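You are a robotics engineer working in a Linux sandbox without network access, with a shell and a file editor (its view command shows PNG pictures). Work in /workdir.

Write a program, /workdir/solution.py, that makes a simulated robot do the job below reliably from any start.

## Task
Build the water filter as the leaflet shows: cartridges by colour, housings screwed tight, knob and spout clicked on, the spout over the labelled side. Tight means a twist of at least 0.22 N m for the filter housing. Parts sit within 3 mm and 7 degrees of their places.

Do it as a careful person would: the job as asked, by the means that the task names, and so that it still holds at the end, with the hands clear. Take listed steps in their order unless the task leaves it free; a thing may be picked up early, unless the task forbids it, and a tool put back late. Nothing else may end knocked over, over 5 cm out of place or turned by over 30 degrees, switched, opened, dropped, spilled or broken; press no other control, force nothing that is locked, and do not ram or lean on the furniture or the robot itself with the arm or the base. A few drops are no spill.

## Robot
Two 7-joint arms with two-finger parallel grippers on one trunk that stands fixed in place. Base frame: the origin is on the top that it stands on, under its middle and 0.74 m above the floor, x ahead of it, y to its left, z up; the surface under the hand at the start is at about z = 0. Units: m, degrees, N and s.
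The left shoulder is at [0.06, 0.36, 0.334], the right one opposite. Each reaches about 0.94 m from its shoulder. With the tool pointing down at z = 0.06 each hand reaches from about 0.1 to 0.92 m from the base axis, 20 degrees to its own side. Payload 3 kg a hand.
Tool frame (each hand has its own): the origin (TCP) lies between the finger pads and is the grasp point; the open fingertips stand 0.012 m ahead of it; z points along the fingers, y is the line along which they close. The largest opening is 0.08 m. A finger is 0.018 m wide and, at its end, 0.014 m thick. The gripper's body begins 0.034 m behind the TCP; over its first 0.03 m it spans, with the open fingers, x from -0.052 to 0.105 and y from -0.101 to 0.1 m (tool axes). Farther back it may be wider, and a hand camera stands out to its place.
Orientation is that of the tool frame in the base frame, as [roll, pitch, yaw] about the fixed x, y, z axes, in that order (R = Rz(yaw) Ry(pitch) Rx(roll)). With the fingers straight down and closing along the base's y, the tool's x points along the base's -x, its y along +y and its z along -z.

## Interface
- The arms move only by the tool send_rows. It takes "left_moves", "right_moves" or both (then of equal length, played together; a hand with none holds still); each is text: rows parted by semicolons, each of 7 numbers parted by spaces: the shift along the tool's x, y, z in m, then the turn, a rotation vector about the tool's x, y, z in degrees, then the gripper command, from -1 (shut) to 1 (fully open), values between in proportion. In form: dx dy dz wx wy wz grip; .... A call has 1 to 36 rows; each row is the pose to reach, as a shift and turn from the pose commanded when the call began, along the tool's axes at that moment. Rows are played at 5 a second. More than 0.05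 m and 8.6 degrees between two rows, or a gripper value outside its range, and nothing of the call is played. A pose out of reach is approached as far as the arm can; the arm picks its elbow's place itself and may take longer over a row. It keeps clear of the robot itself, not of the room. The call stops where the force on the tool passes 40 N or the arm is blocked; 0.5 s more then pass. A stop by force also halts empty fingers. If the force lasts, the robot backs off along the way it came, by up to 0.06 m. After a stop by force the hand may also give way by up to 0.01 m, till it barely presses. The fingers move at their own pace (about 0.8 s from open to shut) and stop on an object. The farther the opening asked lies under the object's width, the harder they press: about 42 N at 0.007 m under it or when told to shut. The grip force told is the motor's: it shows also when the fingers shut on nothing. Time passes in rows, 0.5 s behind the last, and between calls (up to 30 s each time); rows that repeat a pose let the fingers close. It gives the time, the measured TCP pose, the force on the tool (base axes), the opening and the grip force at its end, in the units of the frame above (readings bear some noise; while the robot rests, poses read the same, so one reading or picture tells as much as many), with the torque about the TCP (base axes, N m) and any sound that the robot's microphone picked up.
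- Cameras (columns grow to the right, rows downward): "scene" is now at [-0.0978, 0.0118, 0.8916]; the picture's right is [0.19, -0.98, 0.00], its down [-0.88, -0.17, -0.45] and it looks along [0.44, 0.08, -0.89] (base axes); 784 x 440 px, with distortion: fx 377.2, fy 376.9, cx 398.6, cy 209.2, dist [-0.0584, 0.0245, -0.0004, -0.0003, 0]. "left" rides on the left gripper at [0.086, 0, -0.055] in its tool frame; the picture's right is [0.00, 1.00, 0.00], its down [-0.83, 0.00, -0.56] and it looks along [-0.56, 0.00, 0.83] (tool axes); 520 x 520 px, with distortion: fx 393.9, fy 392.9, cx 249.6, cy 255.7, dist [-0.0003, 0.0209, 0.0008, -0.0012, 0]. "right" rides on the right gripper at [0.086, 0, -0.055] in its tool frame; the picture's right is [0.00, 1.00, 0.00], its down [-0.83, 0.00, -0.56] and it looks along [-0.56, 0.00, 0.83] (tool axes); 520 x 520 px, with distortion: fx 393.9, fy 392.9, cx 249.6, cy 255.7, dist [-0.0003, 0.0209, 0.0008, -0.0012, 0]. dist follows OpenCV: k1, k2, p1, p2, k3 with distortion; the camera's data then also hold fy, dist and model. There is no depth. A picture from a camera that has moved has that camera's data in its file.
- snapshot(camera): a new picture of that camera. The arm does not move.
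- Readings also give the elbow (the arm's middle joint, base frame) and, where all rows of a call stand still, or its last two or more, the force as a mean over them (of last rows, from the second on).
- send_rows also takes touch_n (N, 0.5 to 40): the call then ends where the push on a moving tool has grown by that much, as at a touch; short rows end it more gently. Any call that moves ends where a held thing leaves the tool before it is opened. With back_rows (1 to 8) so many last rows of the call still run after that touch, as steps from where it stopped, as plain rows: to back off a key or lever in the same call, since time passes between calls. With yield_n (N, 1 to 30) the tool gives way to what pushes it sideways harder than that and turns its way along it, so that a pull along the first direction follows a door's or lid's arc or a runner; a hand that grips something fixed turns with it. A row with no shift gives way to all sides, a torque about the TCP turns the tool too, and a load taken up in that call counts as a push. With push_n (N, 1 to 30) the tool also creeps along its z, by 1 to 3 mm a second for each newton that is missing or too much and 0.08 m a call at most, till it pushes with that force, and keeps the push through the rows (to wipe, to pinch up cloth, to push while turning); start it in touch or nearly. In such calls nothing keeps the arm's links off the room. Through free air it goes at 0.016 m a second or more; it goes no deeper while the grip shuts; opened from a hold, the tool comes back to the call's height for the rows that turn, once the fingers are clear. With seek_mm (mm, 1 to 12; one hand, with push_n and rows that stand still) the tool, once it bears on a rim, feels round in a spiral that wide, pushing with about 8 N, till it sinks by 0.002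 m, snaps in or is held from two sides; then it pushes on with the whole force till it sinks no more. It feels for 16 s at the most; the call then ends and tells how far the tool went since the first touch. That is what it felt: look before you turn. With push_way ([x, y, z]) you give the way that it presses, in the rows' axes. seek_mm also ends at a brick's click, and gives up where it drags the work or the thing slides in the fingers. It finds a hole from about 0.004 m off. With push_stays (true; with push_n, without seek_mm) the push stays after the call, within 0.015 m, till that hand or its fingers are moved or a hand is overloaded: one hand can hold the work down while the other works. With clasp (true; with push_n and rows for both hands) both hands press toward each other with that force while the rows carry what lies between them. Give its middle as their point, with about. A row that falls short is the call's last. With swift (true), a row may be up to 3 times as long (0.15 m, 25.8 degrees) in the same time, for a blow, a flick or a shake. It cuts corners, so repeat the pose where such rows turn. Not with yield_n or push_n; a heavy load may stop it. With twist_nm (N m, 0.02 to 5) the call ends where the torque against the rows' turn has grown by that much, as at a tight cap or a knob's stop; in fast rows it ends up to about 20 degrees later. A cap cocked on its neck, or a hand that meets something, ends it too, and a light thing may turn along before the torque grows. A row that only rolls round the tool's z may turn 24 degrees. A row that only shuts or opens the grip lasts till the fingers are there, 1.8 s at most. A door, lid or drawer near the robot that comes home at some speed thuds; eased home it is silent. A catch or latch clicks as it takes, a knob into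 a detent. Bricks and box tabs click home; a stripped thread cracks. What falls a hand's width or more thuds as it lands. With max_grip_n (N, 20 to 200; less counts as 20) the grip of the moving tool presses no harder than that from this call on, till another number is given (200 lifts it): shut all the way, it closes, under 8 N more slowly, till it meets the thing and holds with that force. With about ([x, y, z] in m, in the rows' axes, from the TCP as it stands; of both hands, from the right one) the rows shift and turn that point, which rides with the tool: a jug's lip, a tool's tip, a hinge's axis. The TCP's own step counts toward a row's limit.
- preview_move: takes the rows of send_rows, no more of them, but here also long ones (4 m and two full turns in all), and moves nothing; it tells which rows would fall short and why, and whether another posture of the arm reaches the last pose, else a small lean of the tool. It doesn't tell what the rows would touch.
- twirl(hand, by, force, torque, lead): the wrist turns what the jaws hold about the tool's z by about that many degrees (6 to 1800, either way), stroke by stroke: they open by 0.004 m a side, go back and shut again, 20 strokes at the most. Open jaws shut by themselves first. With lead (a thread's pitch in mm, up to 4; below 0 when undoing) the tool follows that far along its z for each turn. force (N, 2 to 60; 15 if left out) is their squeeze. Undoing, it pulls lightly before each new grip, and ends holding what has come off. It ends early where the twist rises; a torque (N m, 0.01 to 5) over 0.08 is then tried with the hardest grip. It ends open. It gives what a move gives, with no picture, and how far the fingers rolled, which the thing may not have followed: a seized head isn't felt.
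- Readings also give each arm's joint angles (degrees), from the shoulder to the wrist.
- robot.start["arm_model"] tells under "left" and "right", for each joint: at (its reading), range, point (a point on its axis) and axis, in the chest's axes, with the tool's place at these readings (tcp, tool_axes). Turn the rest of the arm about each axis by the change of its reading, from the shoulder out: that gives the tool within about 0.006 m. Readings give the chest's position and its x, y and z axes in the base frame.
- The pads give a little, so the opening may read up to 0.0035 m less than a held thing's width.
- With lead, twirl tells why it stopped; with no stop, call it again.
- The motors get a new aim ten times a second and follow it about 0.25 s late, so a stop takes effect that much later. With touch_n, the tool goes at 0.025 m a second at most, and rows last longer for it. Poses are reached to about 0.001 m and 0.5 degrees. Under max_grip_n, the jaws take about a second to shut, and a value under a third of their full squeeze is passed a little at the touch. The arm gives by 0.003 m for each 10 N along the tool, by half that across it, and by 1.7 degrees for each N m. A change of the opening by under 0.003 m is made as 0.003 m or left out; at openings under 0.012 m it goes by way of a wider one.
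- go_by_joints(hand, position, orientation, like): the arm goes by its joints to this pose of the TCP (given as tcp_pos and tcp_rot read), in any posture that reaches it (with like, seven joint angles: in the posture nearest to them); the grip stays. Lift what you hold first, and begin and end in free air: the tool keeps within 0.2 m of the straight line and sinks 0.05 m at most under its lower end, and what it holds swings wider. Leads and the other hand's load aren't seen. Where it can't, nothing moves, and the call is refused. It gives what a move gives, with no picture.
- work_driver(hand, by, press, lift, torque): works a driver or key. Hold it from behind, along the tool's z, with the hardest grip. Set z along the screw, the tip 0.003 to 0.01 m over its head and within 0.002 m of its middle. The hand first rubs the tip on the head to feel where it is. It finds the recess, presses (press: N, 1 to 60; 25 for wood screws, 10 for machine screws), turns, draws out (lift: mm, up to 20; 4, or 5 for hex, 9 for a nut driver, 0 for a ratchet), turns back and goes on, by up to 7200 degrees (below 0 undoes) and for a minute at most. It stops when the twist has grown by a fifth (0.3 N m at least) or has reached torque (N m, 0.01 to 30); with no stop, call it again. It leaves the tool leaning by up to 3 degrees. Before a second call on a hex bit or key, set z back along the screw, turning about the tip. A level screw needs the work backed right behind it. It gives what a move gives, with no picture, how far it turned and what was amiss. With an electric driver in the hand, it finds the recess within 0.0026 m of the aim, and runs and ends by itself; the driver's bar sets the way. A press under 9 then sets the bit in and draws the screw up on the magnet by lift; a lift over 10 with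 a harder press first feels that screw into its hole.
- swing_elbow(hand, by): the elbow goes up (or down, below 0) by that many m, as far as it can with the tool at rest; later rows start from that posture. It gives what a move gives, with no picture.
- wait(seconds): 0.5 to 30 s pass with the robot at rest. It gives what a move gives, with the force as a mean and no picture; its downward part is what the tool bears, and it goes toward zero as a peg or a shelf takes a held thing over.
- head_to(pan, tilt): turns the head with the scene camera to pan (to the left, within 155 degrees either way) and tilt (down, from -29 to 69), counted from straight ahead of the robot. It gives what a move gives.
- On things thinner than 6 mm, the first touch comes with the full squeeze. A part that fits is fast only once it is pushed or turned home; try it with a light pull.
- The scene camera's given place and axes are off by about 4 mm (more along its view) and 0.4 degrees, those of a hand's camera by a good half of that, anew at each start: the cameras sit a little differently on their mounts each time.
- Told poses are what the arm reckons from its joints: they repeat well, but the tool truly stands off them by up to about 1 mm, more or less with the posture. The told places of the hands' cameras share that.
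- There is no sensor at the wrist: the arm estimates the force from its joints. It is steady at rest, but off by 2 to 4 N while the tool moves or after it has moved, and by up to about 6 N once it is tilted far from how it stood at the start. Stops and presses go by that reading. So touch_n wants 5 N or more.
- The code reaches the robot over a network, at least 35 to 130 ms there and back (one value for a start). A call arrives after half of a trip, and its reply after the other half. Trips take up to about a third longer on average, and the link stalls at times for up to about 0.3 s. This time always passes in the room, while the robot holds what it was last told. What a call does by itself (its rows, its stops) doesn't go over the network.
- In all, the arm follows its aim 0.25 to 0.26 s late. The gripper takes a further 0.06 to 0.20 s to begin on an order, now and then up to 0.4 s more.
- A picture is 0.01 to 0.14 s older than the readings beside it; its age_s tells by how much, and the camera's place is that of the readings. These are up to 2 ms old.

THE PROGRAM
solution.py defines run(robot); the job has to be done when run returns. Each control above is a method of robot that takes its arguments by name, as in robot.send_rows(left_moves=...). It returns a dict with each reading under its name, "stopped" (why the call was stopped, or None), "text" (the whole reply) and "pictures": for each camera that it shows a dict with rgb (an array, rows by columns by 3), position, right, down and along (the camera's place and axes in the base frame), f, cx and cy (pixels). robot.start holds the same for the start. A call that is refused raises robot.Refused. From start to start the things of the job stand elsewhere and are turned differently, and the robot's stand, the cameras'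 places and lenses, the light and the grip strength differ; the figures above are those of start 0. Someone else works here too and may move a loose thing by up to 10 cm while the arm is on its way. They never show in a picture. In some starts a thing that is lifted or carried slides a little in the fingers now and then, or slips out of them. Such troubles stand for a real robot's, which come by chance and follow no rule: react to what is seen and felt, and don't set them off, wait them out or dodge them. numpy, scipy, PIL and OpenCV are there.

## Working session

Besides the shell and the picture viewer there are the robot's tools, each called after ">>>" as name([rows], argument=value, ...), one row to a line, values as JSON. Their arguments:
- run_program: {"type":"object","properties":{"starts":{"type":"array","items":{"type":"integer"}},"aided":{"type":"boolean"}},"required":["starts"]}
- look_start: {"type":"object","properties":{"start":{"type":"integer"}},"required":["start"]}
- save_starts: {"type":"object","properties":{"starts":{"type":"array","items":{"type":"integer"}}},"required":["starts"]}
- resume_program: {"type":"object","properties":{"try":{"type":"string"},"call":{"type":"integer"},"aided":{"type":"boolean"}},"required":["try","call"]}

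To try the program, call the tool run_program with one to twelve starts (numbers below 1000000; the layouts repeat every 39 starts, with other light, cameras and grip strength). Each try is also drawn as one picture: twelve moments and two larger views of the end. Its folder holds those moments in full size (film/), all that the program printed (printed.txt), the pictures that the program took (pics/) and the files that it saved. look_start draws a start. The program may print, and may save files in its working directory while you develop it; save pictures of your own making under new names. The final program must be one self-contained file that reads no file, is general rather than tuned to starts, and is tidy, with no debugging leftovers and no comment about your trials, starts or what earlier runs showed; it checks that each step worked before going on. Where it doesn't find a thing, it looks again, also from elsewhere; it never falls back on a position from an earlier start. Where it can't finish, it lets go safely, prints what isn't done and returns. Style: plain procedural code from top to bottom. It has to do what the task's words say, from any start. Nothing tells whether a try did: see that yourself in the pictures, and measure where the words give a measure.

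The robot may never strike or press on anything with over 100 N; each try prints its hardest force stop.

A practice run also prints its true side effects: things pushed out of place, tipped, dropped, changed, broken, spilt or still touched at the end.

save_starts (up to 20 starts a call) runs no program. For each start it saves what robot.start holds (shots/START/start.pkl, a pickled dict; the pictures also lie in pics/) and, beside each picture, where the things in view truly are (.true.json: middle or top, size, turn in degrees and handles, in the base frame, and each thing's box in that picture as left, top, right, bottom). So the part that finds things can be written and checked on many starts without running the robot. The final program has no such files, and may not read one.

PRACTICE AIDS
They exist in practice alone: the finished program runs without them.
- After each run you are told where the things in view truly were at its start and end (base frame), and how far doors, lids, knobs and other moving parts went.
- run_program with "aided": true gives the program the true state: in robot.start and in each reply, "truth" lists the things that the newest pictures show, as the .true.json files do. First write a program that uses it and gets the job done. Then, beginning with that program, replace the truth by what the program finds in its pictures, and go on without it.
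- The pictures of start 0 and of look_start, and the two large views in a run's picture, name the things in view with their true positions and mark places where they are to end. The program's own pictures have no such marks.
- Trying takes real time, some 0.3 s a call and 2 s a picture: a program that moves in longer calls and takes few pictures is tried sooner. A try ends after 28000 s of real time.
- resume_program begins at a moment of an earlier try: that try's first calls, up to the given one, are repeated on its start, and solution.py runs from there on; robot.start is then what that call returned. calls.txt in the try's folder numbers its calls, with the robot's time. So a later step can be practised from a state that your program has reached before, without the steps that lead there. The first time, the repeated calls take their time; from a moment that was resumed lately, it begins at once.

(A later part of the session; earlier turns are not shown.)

```bash
cd /workdir && cat src/p6.py
```

```text
# ---------------------------------------------------------------------------------- planning
# A hold is a thing's pose in the tool's frame, a grip the tool's pose in the thing's frame.

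def grasp(kind, lean, depth):
    """The hold of a thing taken this far under its top, which leans toward the camera."""
    return turn(Y, -lean) @ turn(X, 180) @ shift(z=depth - SIZE[kind][1])


def long_holds(kind, depth):
    """The holds of a cartridge or a housing: from the top first, then ever more from the side."""
    foot = SIZE[kind][1] - 0.012
    ways = [(0, depth), (25, 0.012), (-25, 0.012), (45, 0.012), (-45, 0.01), (-60, 0.012), (75, 0.012),
            (90, 0.012), (90, 0.03), (90, 0.05), (-90, 0.06), (90, 0.085), (-90, 0.1), (-105, foot),
            (120, foot), (135, foot)]
    return [grasp(kind, *way) for way in ways]


def spout_holds():
    """The holds of the spout: two from the top, then across its tube as it lies, ever more leaning."""
    holds = [turn(Z, flip) @ turn(Y, 180) @ shift(-0.003, 0, -0.138) for flip in (0, 180)]
    along = [*shift(z=np.array([0.031, 0.06, 0.09, 0.12])),
             *ARCH @ turn(Y, np.arange(30, 181, 30)) @ shift(-0.035)]
    for lean, frame, flip, side in itertools.product((0, 30, -25, 55, -50), along, (0, 180), (90, -90)):
        ahead = 0.0158 * np.cos(np.radians(abs(lean) - 35)) - 0.0065
        holds.append(turn(Y, -lean) @ turn(Z, flip) @ shift(z=ahead) @ turn(Y, 90) @ turn(Z, side)
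                     @ inverse(frame))
    return holds


HOLDS = {
    'ring': [shift(0, side * 0.026, FINGERTIP) @ turn(X, 180) for side in (1, -1)],
    'cartridge': long_holds('cartridge', 0.015),
    'housing': long_holds('housing', 0.011),
    'knob': [grasp('knob', *way) for way in (
        (0, 0.003), (20, 0.003), (-20, 0.003), (35, 0.003), (-45, 0.007), (70, 0.008), (90, 0.01),
        (160, 0.016), (180, 0.017), (55, 0.005), (200, 0.017))],
    'spout': spout_holds(),
}
OPENING = {'nothing': 0, 'ring': 0.014, 'cartridge': 0.053, 'housing': 0.071, 'knob': 0.042, 'spout': 0.028}
SKINS = {kind: skin(SOLIDS[kind], 0.016) for kind in HOLDS}
FINGER_SKINS = {kind: skin(fingers(opening), 0.01).clip(None, [1, 1, 0.009 if kind == 'spout' else 0.011])
                for kind, opening in OPENING.items()}
BODY_SKIN = skin(GRIPPER_BODY, 0.016)
SAFE_HEIGHT = 0.215
WIDE = 0.06
NO_SITE = {'cost': np.inf}


def cheapest(sites):
    return min(sites, key=lambda site: site['cost'], default=NO_SITE)


def first_site(sites):
    return next((site for site in sites if site['cost'] < np.inf), NO_SITE)


def from_top(hold):
    return hold[Z, Z] < -0.87


def riders(*names):
    return [name for name, thing in things.items() if thing['on'] in names]


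def surroundings(*ignored):
    """The table, the wall, what stands beside the table, and the things."""
    far, right, left = state['table']
    room = [block((-1, 2), (-2, 2), (-1, -0.003)), block((far, 2), (-2, 2), (-1, 2)),
            block((0.1, 2), (-2, right - 0.03), (-1, 0.3)), block((0.1, 2), (left + 0.05, 2), (-1, 0.3))]
    return room + solids_of(all_but(*ignored))


def parked(hand, place):
    """The posture in which an arm leaves most room to the other one, which works at this place."""
    away = place[:2] - [0.06, -0.36 * MIRROR[hand]]
    facing = np.degrees(np.arctan2(MIRROR[hand] * away[Y], away[X])).clip(-30, 80)
    return PARKED + (length(away) < 0.3) * (facing - PARKED[0]) * np.array([1, 0, -1, 0, 0, 0, 0])


def ball_gap(centres, radii, other_centres, other_radii):
    square = ((centres ** 2).sum(-1)[..., None] + (other_centres ** 2).sum(-1)[..., None, :]
              - 2 * centres @ np.swapaxes(other_centres, -1, -2))
    return (np.sqrt(abs(square)) - radii[:, None] - other_radii).min((-1, -2))


def arm_room(hand, posture, solids, other_posture, last_link=7):
    """The room that an arm has to spare from the solids and the robot; below zero is too little."""
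    balls, other = arm_balls(hand, posture), arm_balls(OTHER[hand], other_posture)
    moving, outer, inner = BALL_LINK > 2, BALL_LINK > 4, BALL_LINK < 3
    counted = moving & (BALL_LINK <= last_link)
    to_other, to_itself = (0.02, -0.005) if state['daring'] else (0.035, 0.015)
    foot = 0.018 * (BALL_LINK[inner] == 0)
    return np.min([
        (distance(balls[:, counted], solids) - BALL_RADIUS[counted]).min(1) - 0.008,
        (distance(balls[:, moving], STAND[:2]) - BALL_RADIUS[moving]).min(1) - 0.008,
        ball_gap(balls[:, moving], BALL_RADIUS[moving], other, BALL_RADIUS) - to_other,
        ball_gap(balls[:, outer], BALL_RADIUS[outer], balls[:, inner], BALL_RADIUS[inner] + foot) - to_itself,
        np.minimum(posture - LOWEST, HIGHEST - posture).min(1) * 0.01 - 0.02], 0)


def strain(hand, posture):
    """A cost that favours a high elbow, and joints far from their limits and near where they are."""
    margin = np.minimum(posture - LOWEST, HIGHEST - posture).clip(0)
    return ((0.4 / (margin + 2)).sum(1) + 0.001 * abs(posture[:, 2])
            + 0.0004 * abs(posture - joints(hand)).max(1) + 0.66 - links(hand, posture)[:, 4, Z, 3])


def distrust(hand, tools):
    """A cost for tool poses like those at which this hand's moves have failed."""
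    cost = np.zeros(len(tools))
    for balked_hand, pose in state['balked']:
        alike = (tools[:, :3, :3] * pose[:3, :3]).sum((1, 2)) > 1 + 2 * np.cos(np.radians(25))
        cost += 1.5 * (balked_hand == hand) * alike * (length(tools[:, :2, 3] - pose[:2, 3]) < 0.03)
    return cost


def gripper_room(kind, tools, path, solids, finger_solids):
    """The room that the open gripper has to spare along a path of shifts from each tool pose."""
    room = np.where((abs(tools[:, Z, Y]) < 0.3) & (tools[:, Z, Z] < 0.1), 1.0, -1.0)
    for points, near, margin in ((FINGER_SKINS[kind], finger_solids, 0.002),
                                 (BODY_SKIN, solids, 0.005 if state['daring'] else 0.009)):
        for offset in path:
            if room.max() > 0:
                gaps = distance(apply(tools[room > 0], points) + offset, near + STAND, 0.04)
                room[room > 0] = np.minimum(room[room > 0], gaps.min(1) - margin)
    return room


def turning_room(hand, posture, index, way, tools, room, solids, other):
    """How many degrees the tool can go on from each posture through a circle of poses."""
    free, span = True, 0
    for step in range(1, 12):
        at = (index + way * step) % len(tools)
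        posture, arrived = follow(hand, posture, tools[at])
        free = (free & arrived & (room[at] > 0) & (arm_room(hand, posture, solids, other, 6) > 0)
                & (np.minimum(posture - LOWEST, HIGHEST - posture)[:, 6] > 15))
        span = span + free * 360 / len(tools)
    return span


def arm_site(hand, tools, room, solids, rises, enough, aside, screwing=False):
    """The best of these tool poses for an arm to come straight down to, move aside from, and go up.

    A site gives the posture to begin from, at one of the rises that are high enough, and for
    screwing the turn back and ahead.
    """
    other = parked(OTHER[hand], tools[:, :3, 3].mean(0))
    found = [postures(hand, tool) if spare > 0 else np.zeros((0, 7)) for tool, spare in zip(tools, room)]
    index, low = np.repeat(np.arange(len(tools)), [len(some) for some in found]), np.vstack(found)
    if not len(low):
        return NO_SITE
    whim = state['whim'] * (state['random'].random(len(tools)) + state['random'].random())
    cost = 0.002 / (abs(room) + 0.002) + abs(tools[:, Z, Y]) + distrust(hand, tools) + whim
    cost = cost[index] + strain(hand, low)
    best = np.argsort(cost)[:400]
    spare = arm_room(hand, low[best], solids, other, 6)
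    order = np.argsort(cost[best] + 0.002 / spare.clip(1e-9))[:40]
    index, low, cost, spare = index[best[order]], low[best[order]], cost[best[order]], spare[order]
    back = ahead = 0 * cost
    if screwing:
        back, ahead = (turning_room(hand, low, index, way, tools, room, solids, other) for way in (1, -1))
        cost += 100 / (back + ahead + 1e-9)

    def step(posture, offset):
        posture, arrived = follow(hand, posture, shift(*offset) @ tools[index])
        spare[:] = np.minimum(spare, arm_room(hand, posture, solids, other, 6)) * arrived
        return posture

    site, high, beside = NO_SITE, low, low
    for part in (0.25, 0.5, 0.75, 1) if aside.any() else ():
        beside = step(beside, part * aside)
    for offset, will_do in zip(rises[1:], enough[1:]):
        if spare.max() <= 0:
            break
        high = step(high, offset)
        if aside.any():
            beside = step(beside, offset + aside)
        free = will_do & (spare > 0) & (arm_room(hand, high, solids, other) > -0.005)
        total = (cost + 0.002 / (spare.clip(0) + 0.003) + 0.5 * strain(hand, high)
                 + 10 * (rises[-1] - offset)[Z] + np.where(free, 0, np.inf))
        best = total.argmin()
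        if total[best] < min(site['cost'], 5):
            site = {'cost': total[best], 'hand': hand, 'tool': tools[index[best]], 'above': high[best],
                    'aside': aside, 'other': other, 'back': back[best], 'ahead': ahead[best]}
    return site


def about_thing(site, name, pose, hold):
    if site is NO_SITE:
        return site
    return dict(site, name=name, pose=pose, hold=hold, grip=inverse(pose) @ site['tool'])


def best_site(hand, name, pose, hold, screwing=False, turns=np.arange(0, 360, 15), aside=np.zeros(3),
              on_base=False):
    """The best site for a hand to hold a thing at this pose, and to draw it aside before lifting."""
    kind = things[name]['kind']
    shape, solids = apply(pose, SKINS[kind]), surroundings(name)
    rises = grid(0, 0, np.linspace(0, 0.1 if screwing else SAFE_HEIGHT - shape[:, Z].min(), 7))
    enough = rises[:, Z] > 0.07
    drawn = [part * aside + [0, 0, 0.006] for part in (0.5, 1) if aside.any()]
    way_out = np.vstack([rises[1:] + aside, *drawn])
    if not screwing:
        above = surroundings(name, 'base', *riders('base')) if on_base else solids
        if distance(shape + way_out[:, None], above, 0.01).min() < 0.003:
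            return NO_SITE
        enough &= distance(shape + aside + rises[:, None], solids, 0.03).min(1) > 0.02
    tools = pose @ turn(Z, turns if kind in SIZE else [0]) @ inverse(hold)
    path = [*rises[[0, 1, 2, 4, 6]], *(way_out if aside.any() else [])]
    room = gripper_room(kind, tools, path, solids, surroundings(name, 'base') if on_base else solids)
    site = arm_site(hand, tools, room, solids, rises, enough, aside, screwing)
    return about_thing(site, name, pose, hold)


def fitting_site(hand, name, place, hold):
    """The site for fitting a thing; none if it hangs too slanted in the fingers."""
    if not (hold[Z, Z] < -0.3 if name == 'knob' else from_top(hold)):
        return NO_SITE
    return best_site(hand, name, things['base']['pose'] @ place, hold, on_base=True)


def can_take(name, pose, takers):
    """Whether one of these pairs of a hand and a hold can take the thing with ease at this pose."""
    return any(best_site(hand, name, pose, hold)['cost'] < 1.5 for hand, hold in takers)


def holder_site(hand, hold):
    """A site for standing the spout loosely in a holder from which a hand can take it again."""
    sites, holders = [], [name for name in HOLDERS if name in things and from_top(hold)]
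    for holder, yaw in itertools.product(holders, range(0, 360, 15)):
        pose = things[holder]['pose'] @ HOLDERS[holder] @ turn(Z, yaw)
        site = best_site(hand, 'spout', pose, hold)
        if site['cost'] < 2 and can_take('spout', pose, itertools.product(HANDS, HOLDS['spout'][:2])):
            sites.append(dict(site, holder=holder))
    return cheapest(sites)


def easiest_posture(hand, tool, other_posture):
    """The posture with the least strain that reaches a tool pose and has room, and its cost."""
    found = postures(hand, tool)
    if len(found):
        found = found[arm_room(hand, found, surroundings('spout'), other_posture) > 0]
    if not len(found):
        return None, np.inf
    cost = strain(hand, found)
    return found[cost.argmin()], cost.min()


def passing_site(hand, name, place, hold):
    """A site high over the table where the other hand can take the spout by its top from this one."""
    taker, sites = OTHER[hand], []
    in_the_way = placed(inverse(hold), GRIPPER_BODY + fingers(0.01))
    for flip, top in itertools.product((0, 180), HOLDS['spout'][:2]):
        pose = shift(0.33, 0, 0.4) @ turn(X, -45 * MIRROR[hand]) @ turn(Z, flip) @ shift(z=-0.09)
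        tool, gripper = pose @ inverse(hold), np.vstack([BODY_SKIN, skin(fingers(WIDE))])
        if tool[Z, Z] < 0.1 and distance(apply(inverse(top), gripper), in_the_way).min() > 0.025:
            giving, cost = easiest_posture(hand, tool, PARKED)
            if cost < np.inf:
                taking, more = easiest_posture(taker, pose @ inverse(top) @ shift(z=-0.08), giving)
                more += min(fitting_site(taker, name, place, top)['cost'], 3)
                sites.append({'cost': cost + more, 'hand': hand, 'above': giving, 'other': PARKED,
                              'taking': taking, 'top': top})
    return first_site([cheapest(sites)])


def resting_stances(kind, upright):
    """The ways to put a thing down; a knob may be let go slanted, and tips over by itself."""
    if kind == 'knob':
        tipping = shift(z=0.026) @ turn(Y, 22 if upright else 112) @ shift(z=-0.01)
        return np.array([np.eye(4)] * upright + list(turn(Z, np.arange(0, 360, 90)) @ tipping))
    if kind == 'spout':
        ways = [shift(z=0.009) @ turn(X, side) @ shift(z=-0.08) for side in (90, -90)] + [np.eye(4)]
        return turn(Z, np.arange(0, 360, 45))[:, None] @ ways
    return np.eye(4)[None] if upright else turn(Z, np.arange(0, 360, 90)) @ lying(kind)[0]


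def resting_site(hand, name, hold, place, upright):
    """A site in free room on the table, upright only where a hand can take the thing on from there."""
    kind = things[name]['kind']
    passed_on = kind == 'spout' and not from_top(hold) and place is not None
    if kind == 'spout' and upright:
        return passing_site(hand, name, place, hold) if passed_on else holder_site(hand, hold)
    table, grips = surroundings(*things), turn(Z, np.array([0, 180])) @ inverse(hold)
    stances = [stance for stance in resting_stances(kind, upright).reshape(-1, 4, 4)
               if gripper_room(kind, stance @ grips, [[0.4, 0, 0]], table, table).max() > 0]
    goes_on = stances and (upright or passed_on) and place is not None
    holds, onward = (HOLDS[kind][:2], fitting_site) if upright else (HOLDS[kind][2:10], passing_site)
    takers = [(one, way) for way in holds for one in HANDS
              if goes_on and onward(one, name, place, way) is not NO_SITE]
    far, right, left = state['table']
    spots = grid(np.arange(0.2, far - 0.12, 0.03), np.arange(right + 0.1, left - 0.1, 0.03), 0)
    solids = solids_of(all_but(name)) + STAND
    room = np.min([distance(spots + [0, 0, z], solids, 0.1 if upright else 0.2) for z in (0.02, 0.12)], 0)
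    goal = (things['base']['pose'] @ (place if goes_on else np.eye(4)))[:3, 3]
    cost = (0.3 * length(spots - goal) + 0.3 * length(spots - middle_of(name)) - 3 * room
            + abs(length(spots - [0.06, -0.36 * MIRROR[hand], 0]) - 0.45))
    cost[room < (0.055 if upright else 0.09)] = np.inf
    for _ in range(10):
        if cost.min() < np.inf:
            spot = spots[cost.argmin()]
            cost[length(spots - spot) < 0.08] = np.inf
            for stance in stances:
                site = best_site(hand, name, shift(*spot) @ stance, hold)
                settled = shift(*spot) if upright else shift(*spot) @ stance
                if site['cost'] < 2 and (not goes_on or can_take(name, settled, takers)):
                    return site
    return NO_SITE


def picking_site(names, place):
    """Choose one of the things, a hand and a hold: to fit it at once, or else to put it better."""
    for asides in (np.zeros((1, 3)), circles((0.035, 0), (0.07, 0), count=8)):
        picks, best = [], NO_SITE
        for name in sorted(names, key=lambda name: round(tilt_of(things[name]['pose']) / 90)):
            for hold, hand in itertools.product(HOLDS[things[name]['kind']], HANDS):
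                if best['cost'] > 1.2 or best['hold'] is hold:
                    site = first_site(best_site(hand, name, things[name]['pose'], hold, aside=aside)
                                      for aside in asides)
                    if site['cost'] < np.inf:
                        picks.append(site)
                        more = fitting_site(hand, name, place, hold)['cost'] + 3 * (1 + hold[Z, Z])
                        whole = dict(site, cost=site['cost'] + more, easy=site['cost'] < 1.6)
                        best = cheapest([best, whole])
            if best.get('easy'):
                return best
        for upright, site in itertools.product((True, False), sorted(picks, key=lambda site: site['cost'])):
            if upright or (best is NO_SITE and tilt_of(site['pose']) > 45):
                if resting_site(site['hand'], site['name'], site['hold'], place, upright)['cost'] < np.inf:
                    return site
        if best is not NO_SITE:
            return best
    return NO_SITE


def shoves(name):
    """Sites for pushing a thing with the shut fingers: a ring from inside, others from behind."""
    pose, kind, middle = things[name]['pose'], kind_of(name), middle_of(name)
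    shape, solids, with_it = apply(pose, SKINS[kind]), surroundings(name), surroundings()
    around, rises = solids[1:] + STAND, grid(0, 0, np.linspace(0, 0.18, 7))
    leans = turn(Y, np.array([0, 20, -20, 40, 60]))[:, None] @ turn(X, 180)
    attitudes = turn(Z, np.arange(0, 360, 15))[:, None, None] @ leans
    rolls = kind != 'ring' and tilt_of(pose) > 45
    axis = np.degrees(np.arctan2(pose[Y, Z], pose[X, Z]))
    for yaw in range(0, 360, 90 if rolls else 30):
        frame = shift(*middle) @ turn(Z, axis + yaw)
        way, lengthwise = frame[:3, X], rolls and yaw % 180 == 0
        behind = 0 if kind == 'ring' else ((middle - shape) @ way).max() + 0.019
        beside = np.array([0, -1, 1]) * (0.03 if rolls and not lengthwise else 0.007)
        starts = frame @ shift(-behind, beside, FINGERTIP + (0.4 * SIZE[kind][0] if lengthwise else 0))
        tools = (starts[:, None, None, None] @ attitudes).reshape(-1, 4, 4)
        room = gripper_room('nothing', tools, rises, with_it, with_it)
        for far in np.arange(0.03, 0.19, 0.03):
            aside = (far + 0.007) * way
            tools, room = tools[room > 0], room[room > 0]
            gaps = distance(shape + far * way + [0, 0, 0.003], around)
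            if not len(tools) or gaps.min() < -0.002:
                break
            stretch = [aside - 0.015 * way, aside]
            room = np.minimum(room, gripper_room('nothing', tools, stretch, solids, solids))
            ending = np.minimum(room, gripper_room('nothing', tools, rises + aside, solids, solids))
            site = cheapest(arm_site(hand, tools, ending, solids, rises, rises[:, Z] > 0.07, aside)
                            for hand in HANDS)
            if site is not NO_SITE:
                site.update(shoved=shift(*far * way) @ pose, room=gaps.mean())
                yield about_thing(site, name, pose, None)


def shoving_site(names, place):
    """A site for pushing one of the things to where a hand can take it, or at least to more room."""
    low = [name for name in names if kind_of(name) in SIZE and middle_of(name)[Z] < 0.05]
    sites = sorted((site for name in low for site in shoves(name)),
                   key=lambda site: 0.03 * site['cost'] + 0.1 * length(site['aside']) - site['room'])
    for site in sites[:12]:
        things[site['name']]['pose'] = site['shoved']
        taken = picking_site([site['name']], place) is not NO_SITE
        things[site['name']]['pose'] = site['pose']
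        if taken:
            return site
    return first_site(sites)


def screwing_site(name):
    site = NO_SITE
    for hold in HOLDS['housing'][:3]:
        if site['cost'] > 1.8:
            site = cheapest([site] + [best_site(hand, name, things[name]['pose'], hold, True, on_base=True)
                                      for hand in HANDS])
    return site


def route(hand, goal):
    """Postures between which the arm, with its load, can go straight to the goal."""
    load = state['load'] if state['load'] and state['load']['hand'] == hand else None
    solids = surroundings(*[load['name']] if load else [])
    start, other, random = joints(hand), joints(OTHER[hand]), state['random']

    def room(posture):
        spare = arm_room(hand, posture, solids, other)
        if load:
            shape = apply(tool_at(hand, posture) @ load['hold'], SKINS[things[load['name']]['kind']])
            inner = BALL_LINK < 5
            spare = np.min([
                spare, distance(shape, solids + STAND).min(1) - 0.015,
                ball_gap(arm_balls(hand, posture)[:, inner], BALL_RADIUS[inner], shape, 0.015),
                ball_gap(arm_balls(OTHER[hand], other), BALL_RADIUS, shape, 0.015)], 0)
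        return spare

    def passable(first, second):
        steps = np.arange(int(abs(first - second).max() / 2) + 3)
        spare = room(np.linspace(first, second, len(steps)))
        need = np.minimum(spare[0] + 0.001 * steps, spare[-1] + 0.001 * steps[::-1])
        return (spare > np.minimum(need - 0.004, 0.008)).all()

    def way_out(posture):
        trail = [posture]
        for _ in range(8):
            near = trail[-1] + random.normal(0, 5, (30, 7))
            trail.append(near[room(near).argmax()])
        return trail

    if passable(start, goal):
        return [goal]
    for _ in range(6):
        first, last = way_out(start), way_out(goal)
        middles = np.vstack([np.linspace(start, goal, 100), np.linspace(first[-1], last[-1], 100),
                             np.linspace(first[-1], OVERHEAD, 100), np.linspace(last[-1], OVERHEAD, 100)])
        middles += random.normal(0, 1, middles.shape) * random.uniform(3, 30, (len(middles), 1))
        nodes = np.vstack([start, goal, first[2::2], last[2::2], middles[room(middles) > 0.025]])
        tight = 0.06 - room(nodes).clip(0, 0.06)
        cost = length(nodes[:, None] - nodes) ** 1.2 * (1 + 10 * (tight[:, None] + tight)) + 60
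        for _ in range(100):
            before = dijkstra(cost, indices=1, return_predecessors=True)[1]
            path = [0]
            while before[path[-1]] >= 0:
                path.append(before[path[-1]])
            legs = zip(path, path[1:])
            blocked = next(((a, b) for a, b in legs if not passable(nodes[a], nodes[b])), None)
            if blocked:
                cost[blocked] = cost[blocked[::-1]] = np.inf
            elif path[-1] == 1:
                return nodes[path[1:]]
    raise Trouble('the arm has no free way')
```

```bash
cd /workdir && cat src/p4.py src/p7.py
```

```text
# ---------------------------------------------------------------------------------- pictures

def project(view, points):
    """The pixels of points, and how far ahead of the camera they lie."""
    local = (points - view['pose'][:3, 3]) @ view['pose'][:3, :3]
    ahead = local[..., Z].clip(1e-4)
    x, y = local[..., X] / ahead, local[..., Y] / ahead
    k1, k2, p1, p2, k3 = view['dist']
    square = np.minimum(x * x + y * y, 4)
    radial = 1 + square * (k1 + square * (k2 + square * k3))
    u = x * radial + 2 * p1 * x * y + p2 * (square + 2 * x * x)
    v = y * radial + 2 * p2 * x * y + p1 * (square + 2 * y * y)
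    return np.stack([view['f'] * u + view['cx'], view['fy'] * v + view['cy']], -1)


def in_frame(view, pixels):
    height, width = view['image'].shape[:2]
    u, v = pixels[..., 0], pixels[..., 1]
    return (u > 2) & (u < width - 3) & (v > 2) & (v < height - 3)


def sample(view, image, points):
    """The picture's values at those of the points that lie in it."""
    pixels = project(view, points)
    u, v = np.rint(pixels[in_frame(view, pixels)]).astype(int).T
    return image[v, u]


def colour_maps(view):
    """How much each pixel is of each colour, judged against the table's wood in this camera."""
    red, green, blue = np.moveaxis(np.log(view['image'] + 4), -1, 0)
    colour = np.stack([red - blue, green - (red + blue) / 2, (red + green + blue) / 3], -1)
    if view['camera'] not in state['wood']:
        table = sample(view, colour, grid(np.arange(0.15, 0.7, 0.01), np.arange(-0.5, 0.5, 0.01), 0))
        state['wood'][view['camera']] = np.median(table[table[:, 0] > np.median(table[:, 0]) - 0.2], 0)
    warmth, tint, light = np.moveaxis(colour - state['wood'][view['camera']], -1, 0)
    slope = np.hypot(*np.gradient(light))
    maps = {'light': light, 'warmth': warmth, 'edge': ramp(slope, 0.04, 0.1),
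            'black': ramp(light, -0.6, -1.0), 'dark': ramp(light, 0.25, -0.1),
            'red': cv2.dilate(ramp(tint, -0.04, -0.16) * ramp(warmth, -0.3, -0.1), np.ones((3, 3))),
            'blue': ramp(warmth, -0.7, -1.0) * ramp(light, -1.7, -1.3),
            'grey': ramp(warmth, -0.22, -0.4) * ramp(warmth, -0.95, -0.75) * ramp(light, -1.2, -0.9),
            'beige': ramp(warmth, -0.45, -0.33) * ramp(tint - 0.12 * warmth, 0.005, 0.03)
            * ramp(light, -1.0, -0.6), 'wood': ramp(warmth, -0.3, -0.15)}
    maps['other'] = 1 - maps['wood']
    maps['thin'] = cv2.morphologyEx(maps['other'], cv2.MORPH_TOPHAT, np.ones((17, 17)))
    maps['pale'] = maps['other'] * ramp(light, 0.1, 0.4)
    return maps


def robot_solids(camera):
    """What of the robot may stand in a camera's view."""
    solids = list(STAND)
    for hand in HANDS:
        shown = (BALL_LINK < 7) | (hand != camera)
        solids += [rod(r, (-0.8 * r, 0.8 * r), frame=shift(*centre))
                   for centre, r in zip(arm_balls(hand, joints(hand))[shown], BALL_RADIUS[shown])]
        solids += placed(tool_pose(hand), fingers(reading(hand, 'finger_gap')))
    return solids


def take_picture(camera):
    time.sleep(0.2)
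    picture = state['robot'].snapshot(camera=camera)['pictures'][camera]
    left, _, right = np.linalg.svd(np.column_stack([picture[k] for k in ('right', 'down', 'along')]))
    pose = shift(*picture['position'])
    pose[:3, :3] = left @ right
    view = {key: picture[key] for key in ('f', 'fy', 'cx', 'cy', 'dist')}
    view.update(camera=camera, pose=pose @ state['mount'].get(camera, np.eye(4)),
                image=cv2.GaussianBlur(picture['rgb'].astype(np.float32), (0, 0), 0.7),
                robot=robot_solids(camera))
    view['maps'] = colour_maps(view)
    return view


def solids_of(names):
    return [solid for name in names
            for solid in placed(things[name]['pose'], SOLIDS[things[name]['kind']])]


def all_but(*names):
    return [name for name in things if name not in names]


# ---------------------------------------------------------------------------------- fitting outlines

def outline_points(view, kind, pose, hiding):
    """Points, in the thing's frame, on its visible outlines, with the outlines' normals."""
    points, normals = [], []
    for part in OUTLINES[kind]:
        pixels = project(view, apply(pose, part)).clip(-1e4, 1e4)
        corners = cv2.convexHull(pixels.astype(np.float32), returnPoints=False).ravel()
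        ends = np.roll(corners, -1)
        sides = pixels[ends] - pixels[corners]
        marks = np.r_[0, np.cumsum(length(sides))]
        at = np.arange(1.5, marks[-1], max(3, marks[-1] / 600))
        side = np.searchsorted(marks, at, 'right') - 1
        share = ((at - marks[side]) / length(sides[side]))[:, None]
        points.append(part[corners[side]] * (1 - share) + part[ends[side]] * share)
        normals.append(sides[side, ::-1] * [1, -1] / length(sides[side])[:, None])
    points, normals = np.vstack(points), np.vstack(normals)
    origin = view['pose'][:3, 3]
    rays = apply(pose, points) - origin
    far = length(rays)
    rays /= far[:, None]
    shrink = 0.0025 if kind == 'spout' else 0.0006
    shown = (in_frame(view, project(view, apply(pose, points)))
             & (first_hit(origin, rays, placed(pose, SOLIDS[kind]), -shrink) > far - 0.002)
             & (first_hit(origin, rays, hiding + view['robot'], 0.0015) > far - 0.003))
    return points[shown], normals[shown]


def edge_strengths(view, pixels, normals, offsets):
    """How sharply the colour changes at these offsets along each normal."""
    along = np.r_[offsets[0] - 0.5, offsets, offsets[-1] + 0.5]
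    line = (pixels[:, None] + along[:, None] * normals[:, None]).astype(np.float32)
    colours = cv2.remap(view['image'], line[..., 0], line[..., 1], cv2.INTER_CUBIC,
                        borderMode=cv2.BORDER_REPLICATE)
    change = colours[:, 2:] - colours[:, :-2]
    brightness = change.mean(-1)
    return np.hypot(brightness, 2 * length(change - brightness[..., None]))


def best_guess(strengths, offsets, effects, now):
    """Search at random, ever more narrowly, for the change that lays most outline on edges."""
    gain = ramp(strengths, 2, 9) * (strengths >= cv2.dilate(strengths, np.ones((1, 9))) * 0.7)
    rows = np.arange(len(gain))[:, None]
    guesses = np.zeros((1, len(now)))
    for spread in (1.0, 0.6, 0.35, 0.2, 0.1, 0.05):
        guesses = np.repeat(guesses, 1500 // len(guesses), 0)
        guesses[1:] += state['random'].normal(0, spread, guesses[1:].shape)
        blurred = cv2.GaussianBlur(gain, (41, 1), 1 + 4 * spread)
        at = np.rint((effects @ guesses.T - offsets[0]) * 2).astype(int).clip(0, len(offsets) - 1)
        score = blurred[rows, at].mean(0) / blurred.max(1).mean().clip(1e-6)
        guesses = guesses[np.argsort(0.004 * length(guesses + now) ** 2 - score)[:30]]
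    return guesses[0]


def fit(views, kind, pose, frame, spread, hiding, mount_spread=np.zeros(6)):
    """Fit a thing's outlines to pictures.

    The thing may shift and turn in the given frame, and the camera on its mount, by about the
    given spreads. Returns the thing's pose, the camera's correction and the share of the outline
    that lies on edges.
    """
    spread = np.r_[spread, mount_spread]
    steps = np.diag(spread)[spread > 0]
    change = np.zeros(len(steps))

    def posed(change):
        motion = change @ steps
        return frame @ as_pose(motion[:6]) @ inverse(frame) @ pose, as_pose(motion[6:])

    def pixels_of(view, points, change):
        thing, mount = posed(change)
        return project(dict(view, pose=view['pose'] @ mount), apply(thing, points))

    for span in (45, 12, 4, 2.5, 2):
        offsets = np.arange(-span, span + 0.1, 0.5)
        strengths, effects = [], []
        for view in views:
            thing, mount = posed(change)
            points, normals = outline_points(dict(view, pose=view['pose'] @ mount), kind, thing, hiding)
            if len(points):
                pixels = pixels_of(view, points, change)
                strengths.append(edge_strengths(view, pixels, normals, offsets))
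                effects.append(np.column_stack([
                    ((pixels_of(view, points, change + 0.01 * step) - pixels) * normals).sum(1) * 100
                    for step in np.eye(len(change))]))
        if sum(map(len, strengths)) < 12:
            return pose, np.eye(4), 0.0
        strengths, effects = np.vstack(strengths), np.vstack(effects)
        if span > 5:
            scale = span / 45
            some = slice(None, None, len(strengths) // 400 + 1)
            change = change + scale * best_guess(strengths[some], offsets, effects[some] * scale,
                                                 change / scale * (span == 45))
            continue
        middle, before, after = strengths[:, 1:-1], strengths[:, :-2], strengths[:, 2:]
        peaks = middle * (middle >= after) * (middle > before) * np.exp(-(offsets[1:-1] / span) ** 2)
        at = np.arange(len(peaks)), peaks.argmax(1)
        bend = np.maximum(2 * middle[at] - before[at] - after[at], 1e-6)
        miss = offsets[1:-1][at[1]] + (0.25 * (after[at] - before[at]) / bend).clip(-0.5, 0.5)
        weight = ramp(peaks.max(1), 2, 7)
        step = np.zeros(len(change))
        for tolerance in (span / 2, span / 3, 0.7, 0.6):
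            trust = weight / (1 + ((miss - effects @ step) / tolerance) ** 2) ** 2
            normal = effects.T @ (effects * trust[:, None]) + np.eye(len(change))
            step = np.linalg.solve(normal, effects.T @ (trust * miss) - change)
        change = change + step
    return *posed(change), float(np.mean(weight * np.exp(-(miss - effects @ step) ** 2)))



# ---------------------------------------------------------------------------------- looking round

LOOSE = ['leaflet', 'housing 1', 'housing 2', 'housing 3', 'blue cartridge', 'black cartridge',
         'beige cartridge', 'knob', 'board', 'ring 1', 'ring 2', 'ring 3', 'spout']


def travel(hand, posture):
    if abs(joints(hand) - posture).max() > 3:
        for waypoint in route(hand, posture):
            swing(hand, waypoint)


def refit(views, name, spread, least=0.33):
    """Measure a thing near where it is expected; tell whether it is there."""
    pose, share = best_fit(views, name, spread)
    if share > least:
        carry(name, pose)
    return share > least


def locate(views, name, spread):
    """Measure a thing that has to be where it is expected, if the pictures show that place."""
    thing = things[name]
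    shown = sum(len(outline_points(view, thing['kind'], thing['pose'], solids_of(all_but(name)))[0])
                for view in views)
    if shown > (120 if name in HOLDERS else 30) and not refit(views, name, spread):
        if name not in HOLDERS:
            lose(name)
        raise Trouble(f'the {name} is not where it was')


def check_all(views):
    """Find the base, and forget the loose things that are no longer where they were."""
    held = [state['load']['name']] if state['load'] else []
    hand_views = [view for view in views if view['camera'] != 'scene']
    for view in views:
        view.pop('free', None)
        hide(view, view['robot'] + solids_of(held))
    state['table'] = table_limits(views)
    if not ('base' in things and refit(hand_views, 'base', 0.003)):
        for [(pose, _)] in level_places(views, 'base'):
            things.setdefault('base', {'kind': 'base', 'pose': pose, 'on': None})
            carry('base', pose)
            if refit(hand_views, 'base', 0.006):
                break
        else:
            return False
    base = things['base']['pose']
    for view in views:
        if view['camera'] == 'scene':
            _, mount, _ = fit([view], 'base', base, base, np.zeros(6), solids_of(all_but('base')),
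                              [0.003, 0.003, 0.004, 0.4, 0.4, 0.4])
            view['pose'] = view['pose'] @ mount
    for name in all_but('base', *riders('base'), *held):
        there = refit(views, name, 0.003, 0.45 if kind_of(name) in SIZE else 0.33)
        if not there and (kind_of(name) in MIDDLE or not state['begun']):
            lose(name)
    if 'spout' not in things and not state['begun']:
        things.pop('board', None)
    return True


def find_all(views):
    """Search for the things whose places are not known; tell whether all were found."""
    for view in views:
        del view['free']
        hide(view, view['robot'] + solids_of(all_but('board', *riders('board'))))
    for name in LOOSE:
        if name not in things:
            find(views, name)
        if name in things:
            for view in views:
                hide(view, solids_of(riders(name) if name == 'board' else [name]))
    return all(name in things for name in LOOSE)


def survey():
    """Look over the table from above, and from the sides too if something is missing or has fallen."""
    for hand in sorted(HANDS, key=lambda hand: tool_pose(hand)[Z, 3]):
        travel(hand, OVERHEAD)
    views = [take_picture(camera) for camera in (*HANDS, 'scene')]
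    if check_all(views) and set(state['lost']) <= set(things) and find_all(views):
        return
    for hand in HANDS:
        travel(OTHER[hand], PARKED)
        for posture in ASIDE:
            change = state['random'].uniform(-1, 1, 7) * [0, 0, 0, 0, 20, 20, 60]
            travel(hand, posture + state['whim'] * change)
            views.append(take_picture(hand))
    if not check_all(views):
        raise Trouble('the base is not to be seen')
    find_all(views)
    note('survey', [name for name in LOOSE if name not in things], [(name, 0) for name in state['lost']])


def calibrate(hand):
    """Find how a hand's camera sits on its mount, from pictures of the base taken all round."""
    middle, views = things['base']['pose'][:3, 3], []
    travel(OTHER[hand], PARKED)
    for quarter, height in enumerate((0.3, 0.24, 0.3, 0.24)):
        tools = (shift(*middle) @ turn(Z, 90 * quarter + np.array([0, 25, -25]))
                 @ shift(0.67 * height - 0.073, 0, height) @ turn(X, 180))
        found = np.vstack([postures(hand, tool) for tool in tools])
        if len(found):
            found = found[arm_room(hand, found, surroundings(), PARKED) > 0.015]
        if len(found):
            travel(hand, found[strain(hand, found).argmin()])
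            views.append(take_picture(hand))
    base = things['base']['pose']
    _, mount, share = fit(views, 'base', base, base, [0.004, 0.004, 0, 0, 0, 1], solids_of(all_but('base')),
                          [0.002, 0.002, 0.003, 0.25, 0.25, 0.25])
    note('mount', hand, len(views), share, as_motion(mount))
    if share > 0.4:
        state['mount'][hand] = mount
    return views


def read_labels(views):
    """The colours of the labels, neck by neck."""
    def likeness(colour, x):
        label = apply(things['base']['pose'], grid(np.linspace(x - 0.01, x + 0.01, 5), -0.036, 0.036))
        return sum(sample(view, view['maps'][colour], label).sum() for view in views)

    return max(itertools.permutations(COLOURS), key=lambda order: sum(map(likeness, order, NECKS)))
```

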